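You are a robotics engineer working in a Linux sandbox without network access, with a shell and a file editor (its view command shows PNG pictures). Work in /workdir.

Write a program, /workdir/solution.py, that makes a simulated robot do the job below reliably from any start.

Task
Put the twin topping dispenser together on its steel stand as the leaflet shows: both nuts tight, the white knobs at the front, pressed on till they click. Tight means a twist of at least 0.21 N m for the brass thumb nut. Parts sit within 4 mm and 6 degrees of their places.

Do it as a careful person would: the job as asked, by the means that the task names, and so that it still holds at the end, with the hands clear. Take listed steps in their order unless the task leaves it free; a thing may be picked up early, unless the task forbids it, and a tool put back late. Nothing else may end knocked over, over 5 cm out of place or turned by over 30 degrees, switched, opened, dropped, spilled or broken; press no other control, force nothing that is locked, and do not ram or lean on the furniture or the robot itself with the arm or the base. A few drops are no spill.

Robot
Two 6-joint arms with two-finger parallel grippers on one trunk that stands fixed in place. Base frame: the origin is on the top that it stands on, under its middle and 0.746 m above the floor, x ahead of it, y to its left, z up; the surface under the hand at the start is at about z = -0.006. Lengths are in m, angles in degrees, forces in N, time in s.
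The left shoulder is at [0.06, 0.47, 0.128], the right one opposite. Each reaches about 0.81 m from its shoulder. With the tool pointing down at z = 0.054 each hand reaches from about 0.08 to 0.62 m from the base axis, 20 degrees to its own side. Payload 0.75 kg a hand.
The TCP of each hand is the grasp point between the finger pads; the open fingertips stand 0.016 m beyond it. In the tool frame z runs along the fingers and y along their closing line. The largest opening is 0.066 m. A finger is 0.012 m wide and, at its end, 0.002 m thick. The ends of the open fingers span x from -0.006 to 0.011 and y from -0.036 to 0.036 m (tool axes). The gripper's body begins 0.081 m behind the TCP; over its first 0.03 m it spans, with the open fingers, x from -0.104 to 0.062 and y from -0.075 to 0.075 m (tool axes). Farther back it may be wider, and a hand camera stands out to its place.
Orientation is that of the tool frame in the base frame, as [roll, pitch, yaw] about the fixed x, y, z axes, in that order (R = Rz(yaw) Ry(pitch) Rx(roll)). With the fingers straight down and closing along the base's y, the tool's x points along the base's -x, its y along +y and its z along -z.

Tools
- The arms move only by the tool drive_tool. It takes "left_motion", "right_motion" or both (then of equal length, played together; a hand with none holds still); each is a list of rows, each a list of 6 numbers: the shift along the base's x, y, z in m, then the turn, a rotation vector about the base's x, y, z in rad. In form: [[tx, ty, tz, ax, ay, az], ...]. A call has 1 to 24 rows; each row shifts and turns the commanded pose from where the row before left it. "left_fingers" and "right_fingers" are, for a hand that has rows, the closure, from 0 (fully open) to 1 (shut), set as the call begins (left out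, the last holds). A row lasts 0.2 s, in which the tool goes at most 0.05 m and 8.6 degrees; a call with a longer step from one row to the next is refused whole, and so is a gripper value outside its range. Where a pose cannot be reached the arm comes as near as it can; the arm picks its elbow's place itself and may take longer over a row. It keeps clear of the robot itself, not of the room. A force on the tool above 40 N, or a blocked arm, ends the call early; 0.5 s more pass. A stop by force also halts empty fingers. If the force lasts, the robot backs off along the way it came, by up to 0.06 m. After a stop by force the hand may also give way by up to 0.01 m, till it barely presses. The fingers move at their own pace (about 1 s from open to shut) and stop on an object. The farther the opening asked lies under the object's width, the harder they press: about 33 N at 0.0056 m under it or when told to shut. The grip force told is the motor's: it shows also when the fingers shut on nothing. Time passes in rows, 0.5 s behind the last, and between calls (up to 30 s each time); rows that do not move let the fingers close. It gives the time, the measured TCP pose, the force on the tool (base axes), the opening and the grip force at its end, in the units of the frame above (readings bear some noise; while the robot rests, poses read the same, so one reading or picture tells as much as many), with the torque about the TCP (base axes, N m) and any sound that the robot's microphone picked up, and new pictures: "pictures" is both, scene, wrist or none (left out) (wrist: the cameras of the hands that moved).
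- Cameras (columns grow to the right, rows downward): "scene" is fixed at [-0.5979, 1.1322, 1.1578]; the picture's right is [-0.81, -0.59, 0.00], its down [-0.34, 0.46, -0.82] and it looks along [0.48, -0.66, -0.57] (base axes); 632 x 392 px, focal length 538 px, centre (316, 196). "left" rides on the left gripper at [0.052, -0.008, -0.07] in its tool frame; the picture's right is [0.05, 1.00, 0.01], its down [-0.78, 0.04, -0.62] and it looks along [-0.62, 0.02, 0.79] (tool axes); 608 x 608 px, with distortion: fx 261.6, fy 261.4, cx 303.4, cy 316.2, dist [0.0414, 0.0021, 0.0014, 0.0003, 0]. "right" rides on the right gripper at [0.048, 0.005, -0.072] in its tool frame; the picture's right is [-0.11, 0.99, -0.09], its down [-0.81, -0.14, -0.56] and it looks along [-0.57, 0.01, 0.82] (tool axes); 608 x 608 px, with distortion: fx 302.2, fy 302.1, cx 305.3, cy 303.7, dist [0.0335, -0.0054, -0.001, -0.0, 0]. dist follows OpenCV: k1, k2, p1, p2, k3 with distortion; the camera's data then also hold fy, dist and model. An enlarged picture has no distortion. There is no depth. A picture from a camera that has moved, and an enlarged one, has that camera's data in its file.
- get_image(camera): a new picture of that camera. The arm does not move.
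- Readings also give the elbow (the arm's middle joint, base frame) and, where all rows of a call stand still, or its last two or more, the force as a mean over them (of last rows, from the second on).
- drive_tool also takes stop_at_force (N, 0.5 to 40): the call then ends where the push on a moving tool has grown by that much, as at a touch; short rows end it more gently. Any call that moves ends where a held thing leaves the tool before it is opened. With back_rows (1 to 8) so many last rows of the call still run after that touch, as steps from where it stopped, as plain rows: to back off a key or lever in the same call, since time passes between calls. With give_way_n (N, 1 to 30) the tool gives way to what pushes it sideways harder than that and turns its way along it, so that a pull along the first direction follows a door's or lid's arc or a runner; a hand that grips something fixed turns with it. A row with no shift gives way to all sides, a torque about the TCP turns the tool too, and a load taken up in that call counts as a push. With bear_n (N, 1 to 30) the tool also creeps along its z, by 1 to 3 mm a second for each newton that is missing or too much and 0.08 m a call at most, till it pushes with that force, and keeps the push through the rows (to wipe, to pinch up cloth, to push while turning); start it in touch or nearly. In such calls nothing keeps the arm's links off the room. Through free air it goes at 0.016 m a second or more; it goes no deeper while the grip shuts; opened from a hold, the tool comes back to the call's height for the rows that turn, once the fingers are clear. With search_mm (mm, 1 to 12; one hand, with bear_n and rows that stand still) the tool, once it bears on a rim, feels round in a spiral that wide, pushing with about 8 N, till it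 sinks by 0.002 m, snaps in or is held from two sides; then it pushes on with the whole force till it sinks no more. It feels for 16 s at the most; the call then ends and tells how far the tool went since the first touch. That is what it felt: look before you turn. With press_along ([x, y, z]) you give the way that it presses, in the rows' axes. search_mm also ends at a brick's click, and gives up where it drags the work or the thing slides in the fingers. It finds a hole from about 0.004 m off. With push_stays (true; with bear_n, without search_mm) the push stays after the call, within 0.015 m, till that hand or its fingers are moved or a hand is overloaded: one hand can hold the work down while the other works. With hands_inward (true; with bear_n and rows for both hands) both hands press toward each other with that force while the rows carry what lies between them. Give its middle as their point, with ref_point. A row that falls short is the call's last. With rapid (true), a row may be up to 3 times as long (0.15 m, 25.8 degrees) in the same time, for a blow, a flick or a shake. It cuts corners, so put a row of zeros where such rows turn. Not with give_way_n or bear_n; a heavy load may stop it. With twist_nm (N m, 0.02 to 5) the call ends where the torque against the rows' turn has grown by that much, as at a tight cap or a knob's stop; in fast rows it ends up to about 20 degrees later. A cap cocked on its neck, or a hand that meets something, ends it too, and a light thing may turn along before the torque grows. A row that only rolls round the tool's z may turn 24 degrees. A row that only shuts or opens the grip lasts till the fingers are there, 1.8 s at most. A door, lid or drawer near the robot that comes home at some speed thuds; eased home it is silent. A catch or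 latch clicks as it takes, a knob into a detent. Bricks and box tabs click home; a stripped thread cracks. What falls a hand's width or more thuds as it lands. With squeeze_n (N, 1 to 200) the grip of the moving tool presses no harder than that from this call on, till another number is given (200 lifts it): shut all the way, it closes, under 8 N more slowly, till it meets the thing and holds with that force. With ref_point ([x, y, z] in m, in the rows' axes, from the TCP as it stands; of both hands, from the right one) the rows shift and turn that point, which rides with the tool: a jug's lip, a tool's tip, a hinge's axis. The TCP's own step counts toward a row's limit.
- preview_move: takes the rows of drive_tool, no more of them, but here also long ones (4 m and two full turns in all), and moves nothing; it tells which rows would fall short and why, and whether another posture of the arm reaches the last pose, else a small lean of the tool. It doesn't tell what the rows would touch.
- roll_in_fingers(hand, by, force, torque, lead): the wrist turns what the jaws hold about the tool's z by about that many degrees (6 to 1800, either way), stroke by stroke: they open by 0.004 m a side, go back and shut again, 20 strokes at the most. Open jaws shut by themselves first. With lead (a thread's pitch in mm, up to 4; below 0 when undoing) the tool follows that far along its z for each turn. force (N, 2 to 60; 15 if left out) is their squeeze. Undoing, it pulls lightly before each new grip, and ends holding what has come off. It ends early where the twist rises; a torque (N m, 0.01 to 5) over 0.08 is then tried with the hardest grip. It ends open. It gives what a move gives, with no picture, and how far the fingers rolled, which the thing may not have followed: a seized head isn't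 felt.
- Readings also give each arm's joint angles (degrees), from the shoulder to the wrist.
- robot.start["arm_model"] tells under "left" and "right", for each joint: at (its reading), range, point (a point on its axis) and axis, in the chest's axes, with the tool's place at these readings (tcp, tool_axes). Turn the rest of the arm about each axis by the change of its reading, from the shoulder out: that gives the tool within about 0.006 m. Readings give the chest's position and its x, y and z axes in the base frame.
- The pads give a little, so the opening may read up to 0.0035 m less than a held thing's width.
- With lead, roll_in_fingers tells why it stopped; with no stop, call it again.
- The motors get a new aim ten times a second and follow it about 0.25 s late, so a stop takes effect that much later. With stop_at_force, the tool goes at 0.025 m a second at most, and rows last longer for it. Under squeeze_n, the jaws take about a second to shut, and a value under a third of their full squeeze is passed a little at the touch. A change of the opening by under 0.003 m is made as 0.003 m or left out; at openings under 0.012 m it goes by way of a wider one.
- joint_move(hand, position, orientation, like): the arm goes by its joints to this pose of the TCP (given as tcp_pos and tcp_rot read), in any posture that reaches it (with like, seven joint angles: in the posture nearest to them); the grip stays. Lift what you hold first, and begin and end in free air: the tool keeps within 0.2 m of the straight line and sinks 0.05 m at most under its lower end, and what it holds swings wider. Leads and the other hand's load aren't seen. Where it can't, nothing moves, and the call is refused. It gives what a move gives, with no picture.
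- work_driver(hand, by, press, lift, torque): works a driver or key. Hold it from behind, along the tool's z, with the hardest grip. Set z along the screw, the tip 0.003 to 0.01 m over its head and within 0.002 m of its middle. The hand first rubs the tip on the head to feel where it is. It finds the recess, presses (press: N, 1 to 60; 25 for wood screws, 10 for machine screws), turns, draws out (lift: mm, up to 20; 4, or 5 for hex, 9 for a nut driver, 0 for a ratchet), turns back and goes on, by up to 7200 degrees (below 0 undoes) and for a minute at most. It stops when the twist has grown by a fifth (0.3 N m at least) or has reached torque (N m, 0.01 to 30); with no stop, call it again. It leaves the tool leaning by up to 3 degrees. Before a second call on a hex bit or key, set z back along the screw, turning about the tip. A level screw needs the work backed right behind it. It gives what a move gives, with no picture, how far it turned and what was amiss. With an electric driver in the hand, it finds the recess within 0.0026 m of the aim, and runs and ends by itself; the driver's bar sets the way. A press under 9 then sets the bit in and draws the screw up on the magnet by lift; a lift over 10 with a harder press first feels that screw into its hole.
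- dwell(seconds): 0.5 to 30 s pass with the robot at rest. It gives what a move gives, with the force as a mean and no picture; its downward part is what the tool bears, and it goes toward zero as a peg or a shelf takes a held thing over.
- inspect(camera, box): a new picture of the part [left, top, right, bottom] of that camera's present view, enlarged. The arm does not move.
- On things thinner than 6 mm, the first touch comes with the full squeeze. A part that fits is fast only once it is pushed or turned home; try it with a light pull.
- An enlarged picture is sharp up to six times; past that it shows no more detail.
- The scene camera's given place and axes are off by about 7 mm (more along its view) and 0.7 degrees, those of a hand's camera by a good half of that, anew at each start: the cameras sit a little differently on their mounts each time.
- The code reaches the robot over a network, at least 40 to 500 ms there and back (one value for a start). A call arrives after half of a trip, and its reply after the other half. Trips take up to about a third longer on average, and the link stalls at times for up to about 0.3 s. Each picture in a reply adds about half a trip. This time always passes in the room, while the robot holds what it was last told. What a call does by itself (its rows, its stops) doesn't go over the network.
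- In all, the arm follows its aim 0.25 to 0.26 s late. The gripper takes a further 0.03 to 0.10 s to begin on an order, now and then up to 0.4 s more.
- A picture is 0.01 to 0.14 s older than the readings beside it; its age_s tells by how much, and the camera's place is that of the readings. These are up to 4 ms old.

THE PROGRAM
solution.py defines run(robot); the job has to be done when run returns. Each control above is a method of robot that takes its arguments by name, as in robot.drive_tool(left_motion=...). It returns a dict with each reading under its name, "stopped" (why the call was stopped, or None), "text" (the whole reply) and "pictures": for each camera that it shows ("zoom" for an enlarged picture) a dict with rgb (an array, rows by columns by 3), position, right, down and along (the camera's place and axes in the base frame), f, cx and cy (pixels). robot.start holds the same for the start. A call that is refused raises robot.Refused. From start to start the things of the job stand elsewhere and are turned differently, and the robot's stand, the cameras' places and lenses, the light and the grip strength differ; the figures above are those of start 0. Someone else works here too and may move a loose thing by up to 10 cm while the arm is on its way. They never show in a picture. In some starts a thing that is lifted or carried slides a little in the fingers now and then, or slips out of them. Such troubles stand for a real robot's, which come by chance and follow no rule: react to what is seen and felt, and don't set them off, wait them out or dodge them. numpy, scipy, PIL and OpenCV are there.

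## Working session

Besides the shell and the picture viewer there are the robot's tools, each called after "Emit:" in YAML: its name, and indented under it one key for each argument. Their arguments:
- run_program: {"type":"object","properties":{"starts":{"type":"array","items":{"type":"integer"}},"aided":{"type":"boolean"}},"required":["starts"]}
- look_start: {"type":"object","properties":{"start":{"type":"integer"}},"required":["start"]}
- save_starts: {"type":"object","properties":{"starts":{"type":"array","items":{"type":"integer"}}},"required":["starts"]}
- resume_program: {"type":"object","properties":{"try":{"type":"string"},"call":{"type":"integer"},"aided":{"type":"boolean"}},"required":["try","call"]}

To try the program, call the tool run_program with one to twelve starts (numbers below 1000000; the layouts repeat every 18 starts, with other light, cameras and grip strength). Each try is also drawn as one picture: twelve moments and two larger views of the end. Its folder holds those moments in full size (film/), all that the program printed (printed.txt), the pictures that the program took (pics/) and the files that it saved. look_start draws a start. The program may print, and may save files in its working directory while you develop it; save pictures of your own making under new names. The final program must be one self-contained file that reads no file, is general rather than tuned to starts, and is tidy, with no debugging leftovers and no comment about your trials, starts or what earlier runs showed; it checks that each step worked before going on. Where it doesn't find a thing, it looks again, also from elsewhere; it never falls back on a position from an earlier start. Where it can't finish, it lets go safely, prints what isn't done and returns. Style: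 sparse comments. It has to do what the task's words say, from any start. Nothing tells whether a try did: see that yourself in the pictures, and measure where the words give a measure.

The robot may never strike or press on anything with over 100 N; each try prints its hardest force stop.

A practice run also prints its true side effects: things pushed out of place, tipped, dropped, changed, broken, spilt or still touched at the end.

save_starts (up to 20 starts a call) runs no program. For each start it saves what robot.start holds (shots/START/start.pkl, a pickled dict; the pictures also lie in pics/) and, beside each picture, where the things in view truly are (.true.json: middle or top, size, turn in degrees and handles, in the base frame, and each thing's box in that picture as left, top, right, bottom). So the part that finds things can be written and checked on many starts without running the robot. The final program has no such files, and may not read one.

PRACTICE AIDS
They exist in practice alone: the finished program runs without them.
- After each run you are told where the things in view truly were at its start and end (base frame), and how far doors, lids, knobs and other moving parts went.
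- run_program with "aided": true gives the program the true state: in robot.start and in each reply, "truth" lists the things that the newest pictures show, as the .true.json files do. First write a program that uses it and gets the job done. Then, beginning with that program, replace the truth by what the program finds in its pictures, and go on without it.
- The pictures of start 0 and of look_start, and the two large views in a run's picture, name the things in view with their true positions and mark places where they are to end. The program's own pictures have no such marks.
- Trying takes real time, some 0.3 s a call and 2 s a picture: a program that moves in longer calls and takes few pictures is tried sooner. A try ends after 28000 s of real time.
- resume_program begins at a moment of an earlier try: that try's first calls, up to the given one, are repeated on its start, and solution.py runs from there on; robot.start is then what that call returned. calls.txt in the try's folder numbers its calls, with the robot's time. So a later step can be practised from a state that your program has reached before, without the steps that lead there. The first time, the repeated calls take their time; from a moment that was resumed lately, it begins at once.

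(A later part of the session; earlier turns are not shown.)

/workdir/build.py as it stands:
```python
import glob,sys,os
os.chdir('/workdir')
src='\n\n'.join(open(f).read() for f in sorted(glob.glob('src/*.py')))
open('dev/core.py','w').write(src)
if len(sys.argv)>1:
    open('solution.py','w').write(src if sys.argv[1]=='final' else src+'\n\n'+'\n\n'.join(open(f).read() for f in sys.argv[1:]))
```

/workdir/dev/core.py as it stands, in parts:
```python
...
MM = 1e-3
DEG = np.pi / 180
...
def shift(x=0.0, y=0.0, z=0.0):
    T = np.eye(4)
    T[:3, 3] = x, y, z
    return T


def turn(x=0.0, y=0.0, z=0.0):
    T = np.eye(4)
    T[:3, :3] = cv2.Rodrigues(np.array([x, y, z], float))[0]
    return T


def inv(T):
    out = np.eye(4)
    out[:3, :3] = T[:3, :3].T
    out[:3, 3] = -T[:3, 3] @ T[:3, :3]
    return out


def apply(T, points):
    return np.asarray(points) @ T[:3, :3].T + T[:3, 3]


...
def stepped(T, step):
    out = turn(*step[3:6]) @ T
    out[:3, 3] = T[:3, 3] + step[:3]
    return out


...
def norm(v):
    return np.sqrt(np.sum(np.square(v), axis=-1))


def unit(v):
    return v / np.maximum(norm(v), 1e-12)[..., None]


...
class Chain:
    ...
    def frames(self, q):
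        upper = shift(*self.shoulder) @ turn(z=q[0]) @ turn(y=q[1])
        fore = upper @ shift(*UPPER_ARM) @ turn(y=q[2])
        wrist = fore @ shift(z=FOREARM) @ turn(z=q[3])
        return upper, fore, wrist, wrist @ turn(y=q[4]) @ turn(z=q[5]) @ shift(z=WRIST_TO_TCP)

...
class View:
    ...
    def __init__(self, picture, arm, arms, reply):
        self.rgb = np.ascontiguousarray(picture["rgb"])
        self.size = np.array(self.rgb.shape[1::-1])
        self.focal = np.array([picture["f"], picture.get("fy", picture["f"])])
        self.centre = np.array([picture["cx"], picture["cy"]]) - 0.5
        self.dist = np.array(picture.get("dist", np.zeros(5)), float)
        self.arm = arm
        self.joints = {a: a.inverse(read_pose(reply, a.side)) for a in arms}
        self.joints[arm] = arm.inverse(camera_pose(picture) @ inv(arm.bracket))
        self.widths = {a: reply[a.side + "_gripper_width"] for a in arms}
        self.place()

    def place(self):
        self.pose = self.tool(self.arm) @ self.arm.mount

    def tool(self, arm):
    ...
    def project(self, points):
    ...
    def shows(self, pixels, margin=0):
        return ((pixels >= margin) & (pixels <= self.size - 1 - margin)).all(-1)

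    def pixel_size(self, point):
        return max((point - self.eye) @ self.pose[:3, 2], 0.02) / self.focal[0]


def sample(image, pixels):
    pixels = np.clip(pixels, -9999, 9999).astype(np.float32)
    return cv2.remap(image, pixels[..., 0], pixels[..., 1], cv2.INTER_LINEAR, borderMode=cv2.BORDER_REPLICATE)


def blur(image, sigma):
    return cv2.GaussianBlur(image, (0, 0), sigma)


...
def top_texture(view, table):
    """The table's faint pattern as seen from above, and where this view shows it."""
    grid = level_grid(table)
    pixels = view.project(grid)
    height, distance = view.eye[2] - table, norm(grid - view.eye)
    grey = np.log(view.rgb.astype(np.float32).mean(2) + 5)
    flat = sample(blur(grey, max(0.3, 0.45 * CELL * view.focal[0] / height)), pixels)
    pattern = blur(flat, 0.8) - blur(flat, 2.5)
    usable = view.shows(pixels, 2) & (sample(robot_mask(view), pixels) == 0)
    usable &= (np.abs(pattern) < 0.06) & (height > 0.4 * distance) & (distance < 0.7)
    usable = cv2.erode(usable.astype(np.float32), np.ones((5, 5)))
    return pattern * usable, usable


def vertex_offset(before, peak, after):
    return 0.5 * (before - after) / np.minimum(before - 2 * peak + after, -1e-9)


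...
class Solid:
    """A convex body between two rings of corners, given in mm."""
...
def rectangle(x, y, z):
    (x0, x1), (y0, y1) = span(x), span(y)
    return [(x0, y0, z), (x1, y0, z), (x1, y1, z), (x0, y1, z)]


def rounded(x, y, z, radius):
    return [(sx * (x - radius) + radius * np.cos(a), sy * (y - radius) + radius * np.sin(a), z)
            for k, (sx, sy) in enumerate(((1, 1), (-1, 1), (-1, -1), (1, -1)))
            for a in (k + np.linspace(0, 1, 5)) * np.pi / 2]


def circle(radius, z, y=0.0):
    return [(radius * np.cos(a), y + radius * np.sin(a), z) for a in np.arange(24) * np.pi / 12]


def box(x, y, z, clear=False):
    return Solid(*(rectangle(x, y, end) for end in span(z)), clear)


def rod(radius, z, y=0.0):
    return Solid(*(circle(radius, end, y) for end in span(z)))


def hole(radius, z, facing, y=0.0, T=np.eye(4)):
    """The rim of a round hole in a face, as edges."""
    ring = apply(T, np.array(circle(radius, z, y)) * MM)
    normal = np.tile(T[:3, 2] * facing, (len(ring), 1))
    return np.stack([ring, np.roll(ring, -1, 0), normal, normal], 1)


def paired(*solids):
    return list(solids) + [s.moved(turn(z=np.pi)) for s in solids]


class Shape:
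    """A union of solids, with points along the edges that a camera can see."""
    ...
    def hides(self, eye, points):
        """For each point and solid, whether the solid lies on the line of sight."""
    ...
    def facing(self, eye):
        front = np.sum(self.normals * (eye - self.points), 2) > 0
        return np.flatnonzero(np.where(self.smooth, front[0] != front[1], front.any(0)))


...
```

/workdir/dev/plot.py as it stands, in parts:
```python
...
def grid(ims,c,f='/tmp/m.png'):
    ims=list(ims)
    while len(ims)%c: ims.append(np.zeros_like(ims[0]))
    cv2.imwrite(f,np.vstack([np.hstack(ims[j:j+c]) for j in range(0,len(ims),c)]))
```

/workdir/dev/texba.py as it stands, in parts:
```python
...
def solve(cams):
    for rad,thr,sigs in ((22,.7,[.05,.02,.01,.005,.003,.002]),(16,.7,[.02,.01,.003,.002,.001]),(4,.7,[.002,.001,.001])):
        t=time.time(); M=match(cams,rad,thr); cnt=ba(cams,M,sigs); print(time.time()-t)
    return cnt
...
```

```bash
cd /workdir; cat > src/35_robot.py <<'E'
FINGER = Shape([Solid(rectangle((-4, 4), (0, 2), 16), rectangle((-20, 31), (0, 18), -48)),
                box((-22, 31), (0, 20), (-82, -48))])
PALM = Shape([box((-24, 28), 76, (-114, -80)), box((25, 66), 18, (-102, -76)), box(24, 28, (-215, -114)),
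              box((-106, -20), 26, (-148, -100))])
LINK = Shape([box(28, 32, (-30, 325))])


def robot_bodies(arm, joints, width):
    """Shapes and poses of the fingers, the palm, the forearm and the upper arm."""
    upper, fore, _, tool = arm.frames(joints)
    return hand_bodies(tool, width) + [(LINK, fore), (LINK, upper)]


def hand_bodies(tool, width):
    return [(FINGER, tool @ shift(y=width / 2)), (FINGER, tool @ np.diag([1, -1, 1, 1]) @ shift(y=width / 2)), (PALM, tool)]


def robot_mask(view):
    """Where the camera's own fingers fill its picture."""
    mask = np.zeros(view.rgb.shape[:2], np.uint8)
    for shape, pose in hand_bodies(view.tool(view.arm), view.widths[view.arm])[:2]:
        points = apply(pose, shape.points)
        pixels = view.project(points[(points - view.eye) @ view.pose[:3, 2] > 0.01])
        cv2.fillConvexPoly(mask, cv2.convexHull(pixels.astype(np.int32)), 1)
    grow = 2 * int(0.014 * view.focal[0]) + 1
    return cv2.dilate(mask, np.ones((grow, grow), np.uint8))
E
cat > src/40_fit.py <<'E'
# ---------------------------------------------------------------- fitting shapes to edges

class Body:
    """A shape with a pose: in the base frame or, while an arm holds it, in that arm's tool frame."""

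    def __init__(self, kind, shape, pose):
        self.kind, self.shape, self.pose = kind, shape, pose
        self.holder = None

    def frame(self, view):
        return view.tool(self.holder) if self.holder else np.eye(4)

    def pose_in(self, view):
        return self.frame(view) @ self.pose


def hidden(view, points, blockers):
    """Which points lie behind one of the (shape, pose) pairs."""
    out = np.zeros(len(points), bool)
    rays = points - view.eye
    for shape, pose in blockers:
        middle = apply(pose, shape.middle) - view.eye
        nearest = np.clip(rays @ middle / np.sum(rays * rays, 1), 0, 1)[:, None] * rays
        near = np.flatnonzero(~out & (norm(nearest - middle) < shape.radius))
        if len(near):
            back = inv(pose)
            out[near] = shape.hides(apply(back, view.eye), apply(back, points[near])).any(1)
    return out


class Outline:
    """The edge points of a body that a view shows, and the picture's edges beside each."""

    def __init__(self, view, body, others=(), gap=3.5):
        self.view, self.body = view, body
        shape, pose = body.shape, body.pose_in(view)
        eye = apply(inv(pose), view.eye)
        index = shape.facing(eye)
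        points = apply(pose, shape.points[index])
        pixels = view.project(points)
        along = view.project(apply(pose, shape.points[index] + shape.tangents[index] * 1e-4)) - pixels
        run = np.cumsum(norm(along) * shape.lengths[index] / 1e-4) // gap
        keep = np.flatnonzero((np.diff(run, prepend=-1) > 0) & view.shows(pixels, 5))
        if len(keep):
            keep = keep[sample(view.fingers, pixels[None, keep])[0] == 0]
            keep = keep[~shape.hides(eye, shape.points[index[keep]]).any(1)]
            blockers = [(b.shape, b.pose_in(view)) for b in others if b is not body] + view.links
            keep = keep[~hidden(view, points[keep], blockers)]
        self.index, self.pixels, self.along = index[keep], pixels[keep], unit(along[keep])
        self.across = self.along[:, ::-1] * [1, -1]
        self.pixel_size = view.pixel_size(apply(pose, shape.middle))

    def __len__(self):
        return len(self.index)

    def search(self, reach):
        """Finds the edges within so many pixels: their offsets across the outline, and their clearness from 0 to 1."""
        steps = np.arange(-reach - 2, reach + 3)
        spots = (self.pixels[:, None, None] + self.along[:, None, None] * np.arange(-2.4, 3, 1.6)[:, None, None]
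                 + self.across[:, None, None] * steps[:, None])
        strips = sample(self.view.tones, spots.reshape(len(self), -1, 2)).reshape(len(self), 4, -1, 3).mean(1)
        slope = norm(strips[:, 2:] - strips[:, :-2])
        before, here, after = slope[:, :-2], slope[:, 1:-1], slope[:, 2:]
        strongest = cv2.dilate(slope, np.ones((1, 7)))[:, 1:-1]
        peak = (here > before) & (here >= after) & (here > 0.3 * strongest)
        strength = np.maximum(here - self.view.grain, 0) * peak
        self.clearness = strength / (strength + 2 * self.view.grain + 4)
        self.offsets = steps[2:-2] + np.clip(vertex_offset(before, here, after), -0.5, 0.5)
        return self

    def points(self):
        return apply(self.body.pose_in(self.view), self.body.shape.points[self.index])

    def misses(self, tolerance):
        """Each point's distance to its likeliest edge, in pixels, and that edge's weight."""
        moved = np.sum((self.view.project(self.points()) - self.pixels) * self.across, 1)
        gaps = self.offsets - moved[:, None]
        likely = self.clearness * np.exp(-0.5 * (gaps / tolerance) ** 2)
        best = np.arange(len(self)), likely.argmax(1)
        return gaps[best], likely[best]

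    def gradients(self):
        points = self.points()
        moved = self.view.project(points[:, None] + np.eye(3) * 1e-5) - self.view.project(points)[:, None]
        return np.sum(moved * self.across[:, None], 2) / 1e-5
E
python3 - <<'E'
import re
s=open('/workdir/src/20_views.py').read()
s=s.replace('''        self.place()

    def place(self):
        self.pose = self.tool(self.arm) @ self.arm.mount
''','''        self.tones = blur(32 * np.sqrt(self.rgb.astype(np.float32) + 20), 0.6)
        self.grain = 1.3 * float(np.median(norm(self.tones[::3, 2::3] - self.tones[::3, :-2:3]))) + 0.5
        self.place()

    def place(self):
        self.pose = self.tool(self.arm) @ self.arm.mount
        self.fingers = robot_mask(self)
        self.links = [body for a in self.joints
                      for body in robot_bodies(a, self.joints[a] + a.offsets, self.widths[a])[3 * (a is self.arm):]]
''').replace("sample(robot_mask(view), pixels)","sample(view.fingers, pixels)")
open('/workdir/src/20_views.py','w').write(s)
E
cat > dev/shapefit.py <<'E'
from core import *
import json,os,sys
from types import SimpleNamespace as NS
AX=turn(y=np.pi/2)
def stand(p):
    return [box(p.x,p.y,(0,p.t))]+paired(box((p.rx0,p.rx1),p.ry,(p.t,p.rz)),box(p.sx,(p.sy0,p.sy1),(p.t,p.rz)),rod(p.r,(p.t,p.h),p.py),rod(p.r2,(p.h,p.h2),p.py),Solid(circle(p.r2,p.h2,p.py),circle(p.r3,p.h3,p.py))),[]
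def bridge(p):
    z=(0,p.t)
    return [box(p.wx,p.wy0,z)]+paired(box((p.wx,p.x),p.y,z),box(p.wx,(p.wy1,p.y),z)),[hole(p.r,zz,f,y) for y in (-p.py,p.py) for zz,f in ((0,-1),(p.t,1))]
def shell(a,b,c,d,clear=False):
    R=np.array([a,b,c,d],float); return [Solid(R[:,i-1],R[:,i],clear) for i in range(R.shape[1])]
def dish(p):
    return [Solid(rounded(p.x0-p.w,p.y0-p.w,0,p.r-p.w),rounded(p.x0-p.w,p.y0-p.w,p.f,p.r-p.w))]+shell(rounded(p.x0,p.y0,0,p.r),rounded(p.x,p.y,p.h,p.r),rounded(p.x-p.w,p.y-p.w,p.h,p.r-p.w),rounded(p.x0-p.w,p.y0-p.w,0,p.r-p.w)),[]
def chute(p):
    X=(p.x-p.w,p.x); yi=p.y-p.w
    return paired(box(p.x,(yi,p.y),(p.z0,p.h)),box(X,(p.n,yi),(p.z0,p.h)),box(X,(-yi,-p.n),(p.z0,p.h)),box(X,p.n,(p.z0,p.zn)),
      box(X[0],(p.sy-p.sw,yi),(p.z0,p.z1)),box((p.sx-p.sw,X[0]),p.sy-p.sw,(p.z0,p.z1)),box(p.sx,(p.sy-p.sw,p.sy),(0,p.z0)),box((p.sx-p.sw,p.sx),p.sy-p.sw,(0,p.z0))),[]
def wheel(p):
    s=[rod(p.r,(-p.a+p.c,p.b)),Solid(circle(p.r2,-p.a),circle(p.r,-p.a+p.c)),rod(p.hub,p.l)]+[box(p.t,p.R,p.l).moved(turn(z=k*np.pi/3)) for k in range(3)]
    return [x.moved(AX) for x in s],[]
def nut(p):
    return [rod(p.R,(p.c,p.h-p.c)),Solid(circle(p.R,p.h-p.c),circle(p.R-p.c,p.h)),Solid(circle(p.R,p.c),circle(p.R-p.c,0))],[hole(p.r,p.h,1),hole(p.r,0,-1)]
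def knob(p):
    return [rod(p.R,(-p.l+p.c,p.l)).moved(AX),Solid(circle(p.R-p.c,-p.l),circle(p.R,-p.l+p.c)).moved(AX)],[hole(p.r,p.l,1,T=AX)]
def lid(p):
    return [box(p.px,p.py,(0,p.z0)),box(p.x,p.y,(p.z0,p.z1)),box(p.hx,p.hy,(p.z1,p.h))],[]
def hopper(p):
    X=(p.x-p.w,p.x); yi=p.y-p.w; R=rectangle
    s=paired(box(p.x,(yi,p.y),(p.z0,p.z1)),box(X,(p.n,yi),(p.z0,p.z1)),box(X,(-yi,-p.n),(p.z0,p.z1)),box(X,p.n,(p.zn,p.z1)),
      box(p.tx,(p.ty0,p.ty1),(0,p.tz)),box((p.ux0,p.ux1),(p.uy0,p.uy1),(0,p.tz)),box((p.ux0,p.ux1),(-p.uy1,-p.uy0),(0,p.tz)))
    s+=shell(R(p.x,p.y,p.z1),R(p.X,p.Y,p.z2),R(p.X-p.W,p.Y-p.W,p.z2),R(p.x-p.W,p.y-p.W,p.z1),True)
    s+=paired(box(p.X,(p.Y-p.W,p.Y),(p.z2,p.h),True),box((p.X-p.W,p.X),p.Y-p.W,(p.z2,p.h),True))
    return s,[]
P0=dict(stand=dict(x=60,y=140,t=8,rx0=27,rx1=31,ry=62,rz=11,sx=20,sy0=84,sy1=88,r=7,h=100,py=120,r2=4,h2=123,r3=3,h3=125),
 bridge=dict(x=28,y=140,t=8,wx=16,wy0=27,wy1=63,r=5,py=120),
 dish=dict(x=28,y=85,x0=26,y0=83,h=20,w=2,f=2,r=9),
 chute=dict(x=23,y=28,w=3,z0=22,z1=25,h=54,zn=47,n=6.5,sx=15,sy=17,sw=2),
 wheel=dict(r=6,r2=4.5,c=2,a=46,b=26,hub=10,l=18,t=1.5,R=22.5),
 nut=dict(R=14.7,c=.8,h=16,r=4.3),knob=dict(R=16.6,l=13,c=1.2,r=7),
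 lid=dict(px=44,py=24,z0=8,z1=12,x=49,y=29,hx=18,hy=6,h=28),
 hopper=dict(x=23,y=28,w=3,z0=8,z1=36,n=6.5,zn=15,tx=18,ty0=29,ty1=31.5,tz=20,ux0=24,ux1=26.5,uy0=10,uy1=24,X=48,Y=28,W=2.5,z2=75,h=125))
F='/workdir/dev/params.json'
P=json.load(open(F)) if os.path.exists(F) else {}
P={k:{**P0[k],**{a:b for a,b in P.get(k,{}).items() if a in P0[k]}} for k in P0}
def mk(k,s,p=None): return Shape(*globals()[k](NS(**(p or P[k]))),scale=s,spacing=.8e-3)
def draw(v,bodies,others=(),size=608,rot=True,crop=True):
    im=(255*(v.rgb[...,::-1]/255.)**.7).astype(np.uint8); px=np.concatenate([Outline(v,b,others,gap=2.5).pixels for b in bodies])
    if crop and len(px): c=(px.min(0)+px.max(0))/2; r=np.ptp(px,axis=0).max()*.55+8
    else: c=v.size/2; r=v.size[0]/2
    k=size/(2*r)*(-1 if rot else 1); im=cv2.warpAffine(im,np.array([[k,0,size/2-k*c[0]],[0,k,size/2-k*c[1]]]),(size,size),flags=cv2.INTER_CUBIC)
    for p in (px-c)*k+size/2: cv2.circle(im,tuple((p*16).astype(int)),10,(0,0,255),-1,cv2.LINE_AA,4)
    return im
def fit_shape(k,bodies,views,others,s,dof,fixed=(),tols=(3,2,1.4,1,.7,.5,.4,.3,.25)):
    p=P[k]; names=[n for n in p if n not in fixed]; n=len(names)
    for tol in tols:
        sh=mk(k,s); dE=np.array([(mk(k,s,{**p,a:p[a]+.01}).edges-sh.edges)[:,:2]/.01 for a in names])
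        for b in bodies: b.shape=sh
        N=n+6*len(bodies); H=np.diag(np.r_[[3.]*n,np.tile(np.where(dof,1e4,1e16),len(bodies))]); g=np.zeros(N); ws=[]
        for v in views:
            for bi,b in enumerate(bodies):
                if hasattr(b,'views') and v not in b.views: continue
                o=Outline(v,b,others)
                if len(o)<40 or o.pixel_size>.9e-3*(1 if sh.radius<.08 else 1.3): continue
                t=max(tol*MM/o.pixel_size,.8); o.search(int(2.5*t)+2); m,w=o.misses(t); G=o.gradients(); X=o.points(); T=b.pose_in(v); Fr=b.frame(v)[:3,:3]
                e=dE[:,sh.which[o.index]]; u=sh.share[o.index][:,None]; dX=(e[:,:,0]*(1-u)+e[:,:,1]*u)@T[:3,:3].T
                J=np.zeros((len(o),N)); J[:,:n]=np.einsum('pnk,nk->np',dX,G); J[:,n+6*bi:n+6*bi+6]=np.c_[G@Fr,np.cross(X-T[:3,3],G)@Fr]
                W=w/t**2; C=G; A=np.linalg.inv(C.T*W@C+np.eye(3)/(.3e-3)**2); B=J.T*W@C
                H+=J.T*W@J-B@A@B.T; g+=J.T@(W*m)-B@A@(C.T@(W*m)); ws.append(w.mean())
                if tol<1: v.pose[:3,3]-=.5*A@(C.T@(W*m))
        d=np.linalg.solve(H,g)
        for a,x in zip(names,d): p[a]+=x
        for bi,b in enumerate(bodies): b.pose=stepped(b.pose,d[n+6*bi:n+6*bi+6])
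    print(k,len(ws),round(np.mean(ws),2),' '.join(f'{a}={p[a]:.2f}' for a in p),[(b.pose[:3,3]*1e3).round(1) for b in bodies])
    json.dump(P,open(F,'w'))
if __name__=='__main__':
    from data0 import *; from plot import grid
    s=1.076; T=json.load(open('/workdir/shots/0/pics/000_scene.true.json'))['things'][:-1]+[dict(name='stand',centre=[.359,-.047],yaw=-85)]; B=[]
    for t in T:
        k=t['name'].split()[-1]; z={'bridge':11.2,'wheel':20.25*s,'knob':23.6}.get(k,0)*MM+TZ
        pose=shift(*t['centre'][:2],z)@turn(z=(t['yaw']+90)*DEG)
        if k=='wheel': pose=pose@shift(.0107)
        if k=='knob': pose=pose@turn(z=np.pi*int(os.environ.get('KF',0)))
        B.append(Body(k,mk(k,s),pose))
    ims=[]
    for k in sys.argv[1:]:
        bs=[b for b in B if b.kind==k]
        for v in V+Z: v.pose=v.tool(v.arm)@v.arm.mount
        fit_shape(k,bs,V+Z,B,s,[1,1,k in('bridge','wheel','knob'),0,0,k!='nut'])
        best=sorted([(len(Outline(v,b,B)),i,j) for i,v in enumerate(V+Z) for j,b in enumerate(bs)])[::-1]
        ims+=[draw((V+Z)[i],[bs[j]],B,450) for _,i,j in best[:8:2]]
    grid(ims,4)
E
python3 build.py; cd dev; time python3 shapefit.py stand bridge chute wheel
```

```text
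stand 54 0.48 x=61.41 y=139.64 t=11.77 rx0=27.98 rx1=31.55 ry=63.34 rz=12.77 sx=21.74 sy0=86.97 sy1=90.01 r=5.14 h=99.47 py=121.79 r2=3.10 h2=122.89 r3=1.93 h3=123.90 [array([361.3, -47.3,  -5.9])]
bridge 39 0.44 x=28.97 y=139.73 t=6.34 wx=16.59 wy0=31.52 wy1=62.96 r=2.58 py=122.93 [array([201.4, -47.6,   6.5])]
chute 41 0.39 x=21.67 y=26.45 w=0.22 z0=20.63 z1=23.05 h=53.65 zn=46.49 n=5.32 sx=13.87 sy=16.81 sw=1.36 [array([222.1, 401.7,  -5.9]), array([ 203. , -252. ,   -5.9])]
wheel 36 0.6 r=6.03 r2=3.24 c=0.32 a=45.97 b=20.16 hub=9.21 l=17.98 t=0.93 R=22.43 [array([259.4, 313.7,  15.4]), array([ 450.6, -242.3,   16.2])]
real	0m24.548s
user	0m34.453s
sys	0m1.211s
```

View /tmp/m.png

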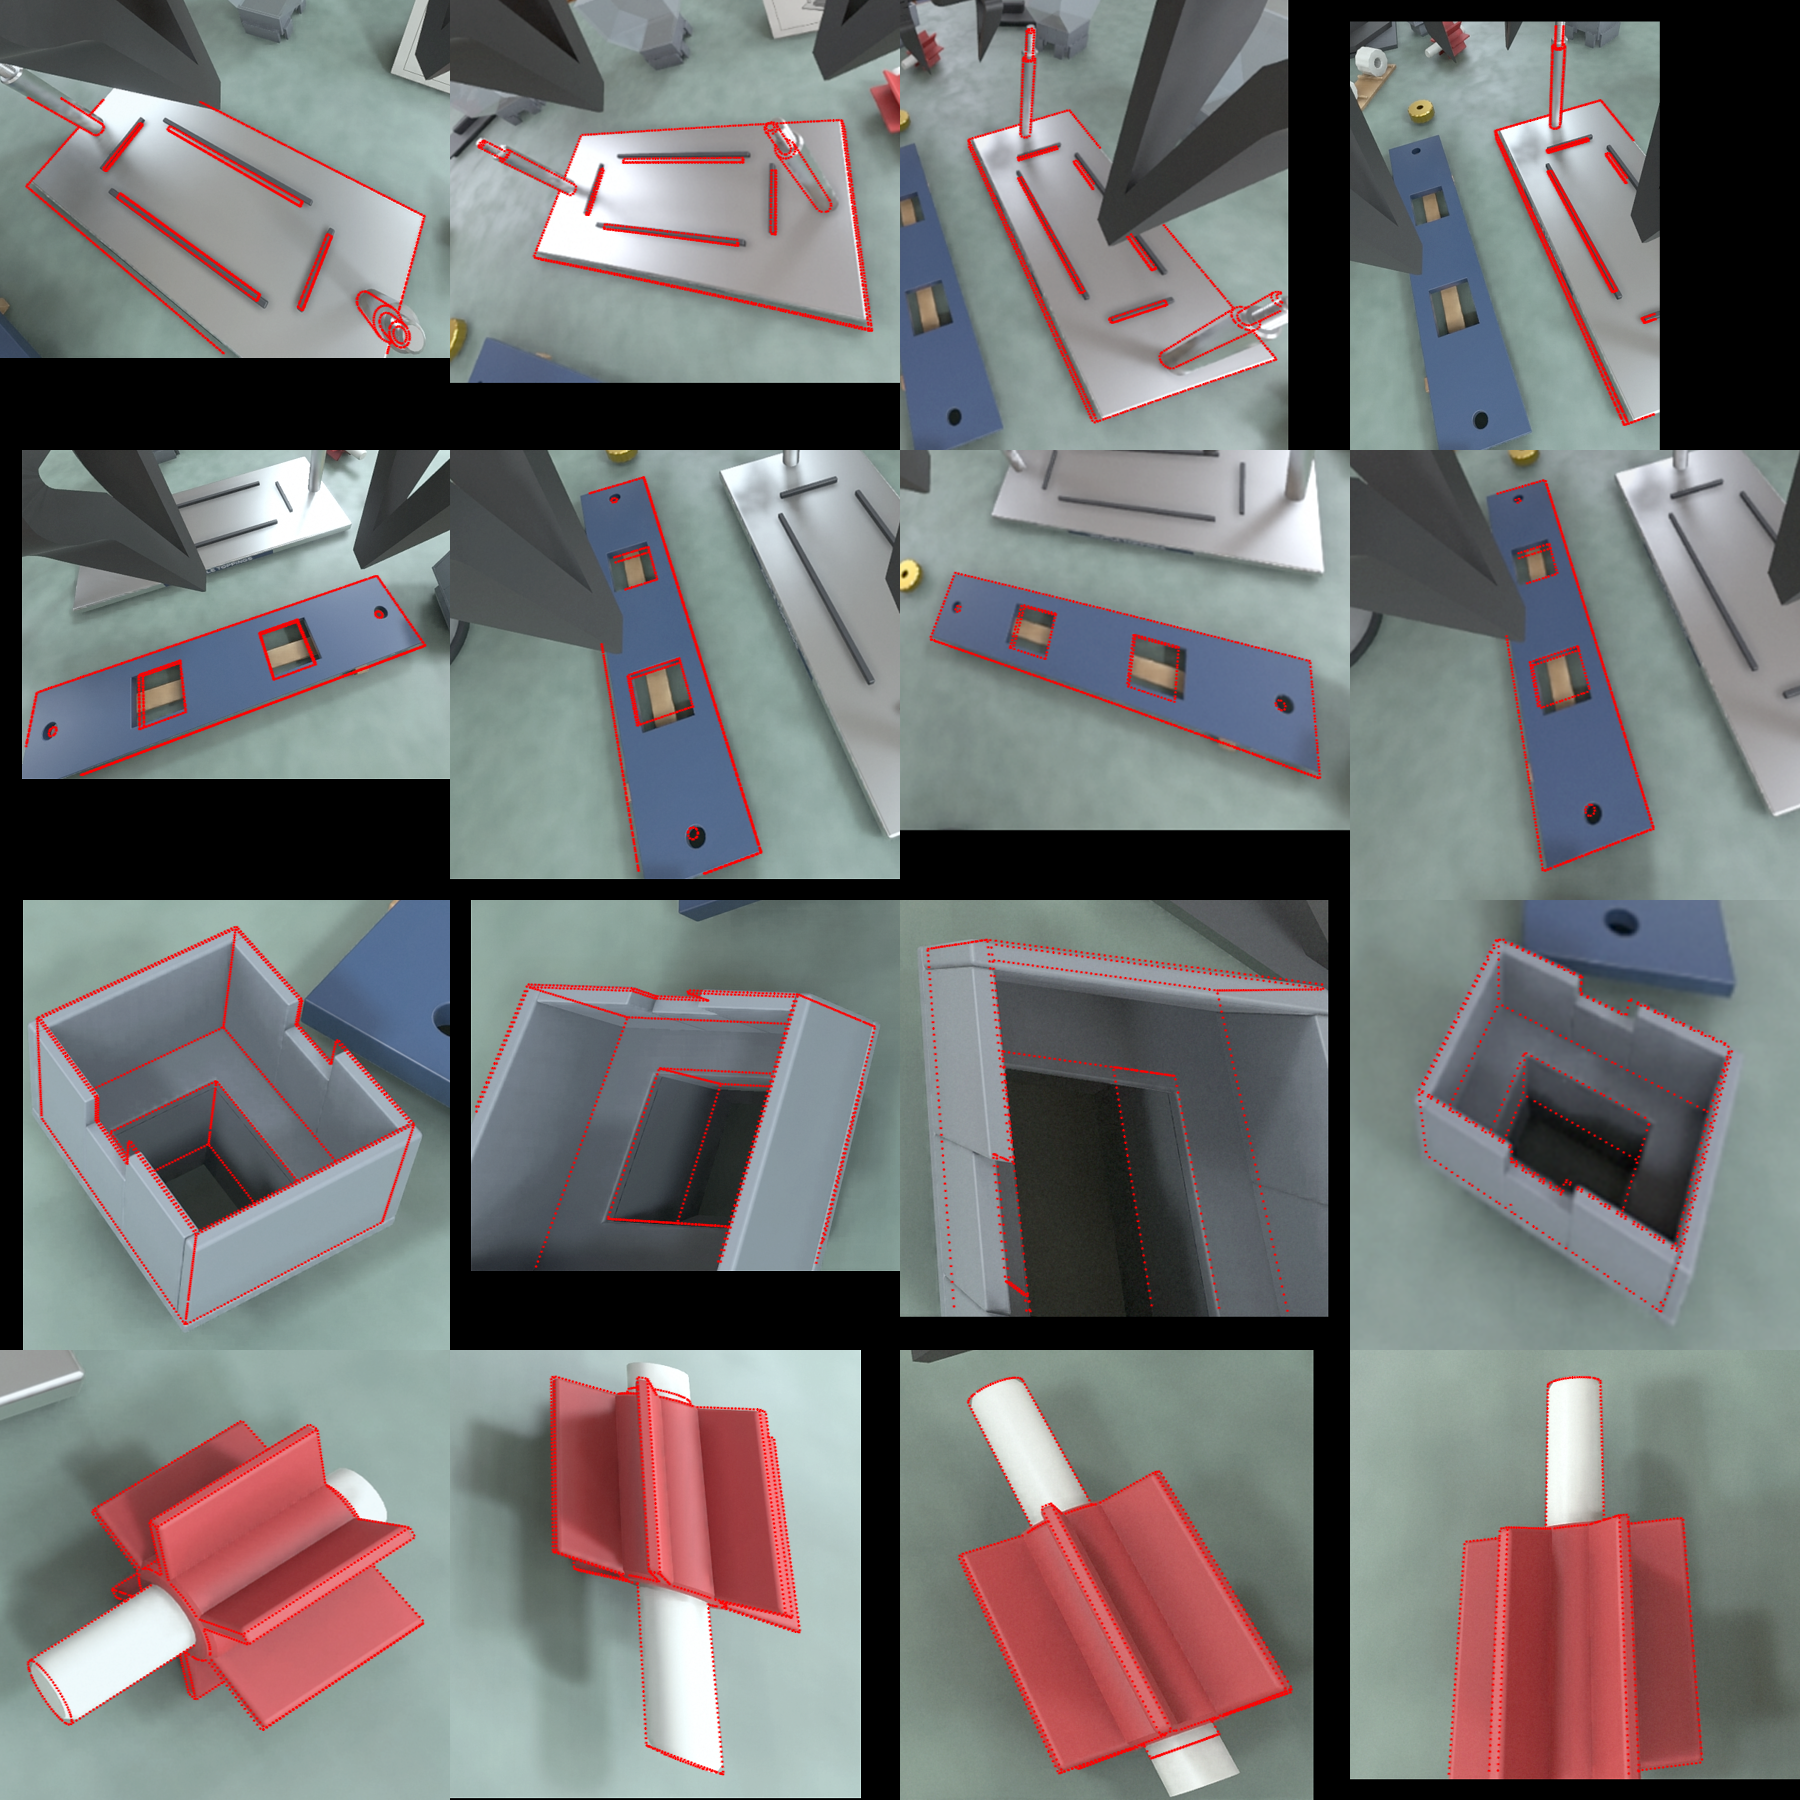

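```bash
cd /workdir/dev; rm params.json; python3 - <<'E'
s=open('shapefit.py').read()
s=s.replace("t=8,rx0=27,rx1=31,ry=62,rz=11,sx=20,sy0=84,sy1=88,r=7,h=100,py=120,r2=4,h2=123","t=10,rx0=29.5,rx1=33.5,ry=68,rz=13,sx=22.4,sy0=86.5,sy1=90.5,r=7,h=100,py=122,r2=4,h2=124").replace("wx=16,wy0=27,wy1=63,r=5,py=120","wx=16.5,wy0=29.5,wy1=66.5,r=5.2,py=122")
s=s.replace("tols=(3,2,1.4,1,.7,.5,.4,.3,.25)","tols=(3,3,2,2,1.4,1.4,1,1,.7,.7,.6,.6,.5,.5,.4,.4,.3,.3,.25,.25)").replace("np.r_[[3.]*n,","np.r_[[3. if tol<.65 else 1e9]*n,")
s=s.replace("pose=shift(*t['centre'][:2],z)","pose=shift(.0023)@shift(*t['centre'][:2],z)").replace("'bridge':11.2","'bridge':11.3").replace("best[:8:2]","best[:6:2]").replace("grid(ims,4)","grid(ims,3)")
open('shapefit.py','w').write(s)
E
python3 shapefit.py wheel nut; python3 shapefit.py stand bridge chute; cp /tmp/m.png /tmp/m2.png; python3 shapefit.py dish hopper lid knob
```

```text
wheel 36 0.64 r=6.05 r2=4.69 c=1.45 a=46.13 b=26.07 hub=9.84 l=17.95 t=1.02 R=22.45 [array([259.6, 313.7,  15.3]), array([ 451.1, -242.3,   15.4])]
nut 30 0.53 R=15.03 c=0.95 h=15.75 r=4.31 [array([200.6, 167.4,  -5.9]), array([ 345.4, -260.5,   -5.9])]
stand 54 0.6 x=59.42 y=139.87 t=11.39 rx0=29.70 rx1=33.83 ry=69.74 rz=12.97 sx=23.95 sy0=86.40 sy1=90.63 r=6.90 h=100.45 py=123.25 r2=3.73 h2=124.03 r3=3.64 h3=124.51 [array([363.6, -46.8,  -5.9])]
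bridge 38 0.64 x=27.84 y=139.84 t=7.31 wx=15.49 wy0=31.48 wy1=68.42 r=4.69 py=124.93 [array([202.6, -47.2,   5.3])]
chute 41 0.58 x=23.03 y=28.00 w=2.90 z0=23.02 z1=25.51 h=52.57 zn=45.06 n=6.85 sx=15.02 sy=18.05 sw=2.99 [array([224.2, 401.4,  -5.9]), array([ 203.8, -253. ,   -5.9])]
dish 22 0.58 x=28.18 y=85.78 x0=26.51 y0=83.94 h=18.49 w=2.09 f=-0.00 r=7.22 [array([ 200.6, -483.9,   -5.9])]
hopper 48 0.56 x=22.85 y=27.91 w=2.95 z0=10.35 z1=35.82 n=6.85 zn=15.42 tx=19.93 ty0=28.05 ty1=31.32 tz=18.05 ux0=23.22 ux1=26.44 uy0=11.13 uy1=24.79 X=47.89 Y=28.01 W=3.08 z2=65.89 h=125.00 [array([468.6, 273.9,  -5.9]), array([552.6,  19.2,  -5.9])]
lid 20 0.58 px=43.78 py=23.53 z0=7.38 z1=11.08 x=49.02 y=28.73 hx=18.38 hy=5.93 h=27.40 [array([426.4, 394.3,  -5.9]), array([ 428.2, -492.5,   -5.9])]
knob 12 0.65 R=17.30 l=12.98 c=2.05 r=7.72 [array([138.2, 293.1,  18.2]), array([ 96.3, 229.1,  17.7])]
```

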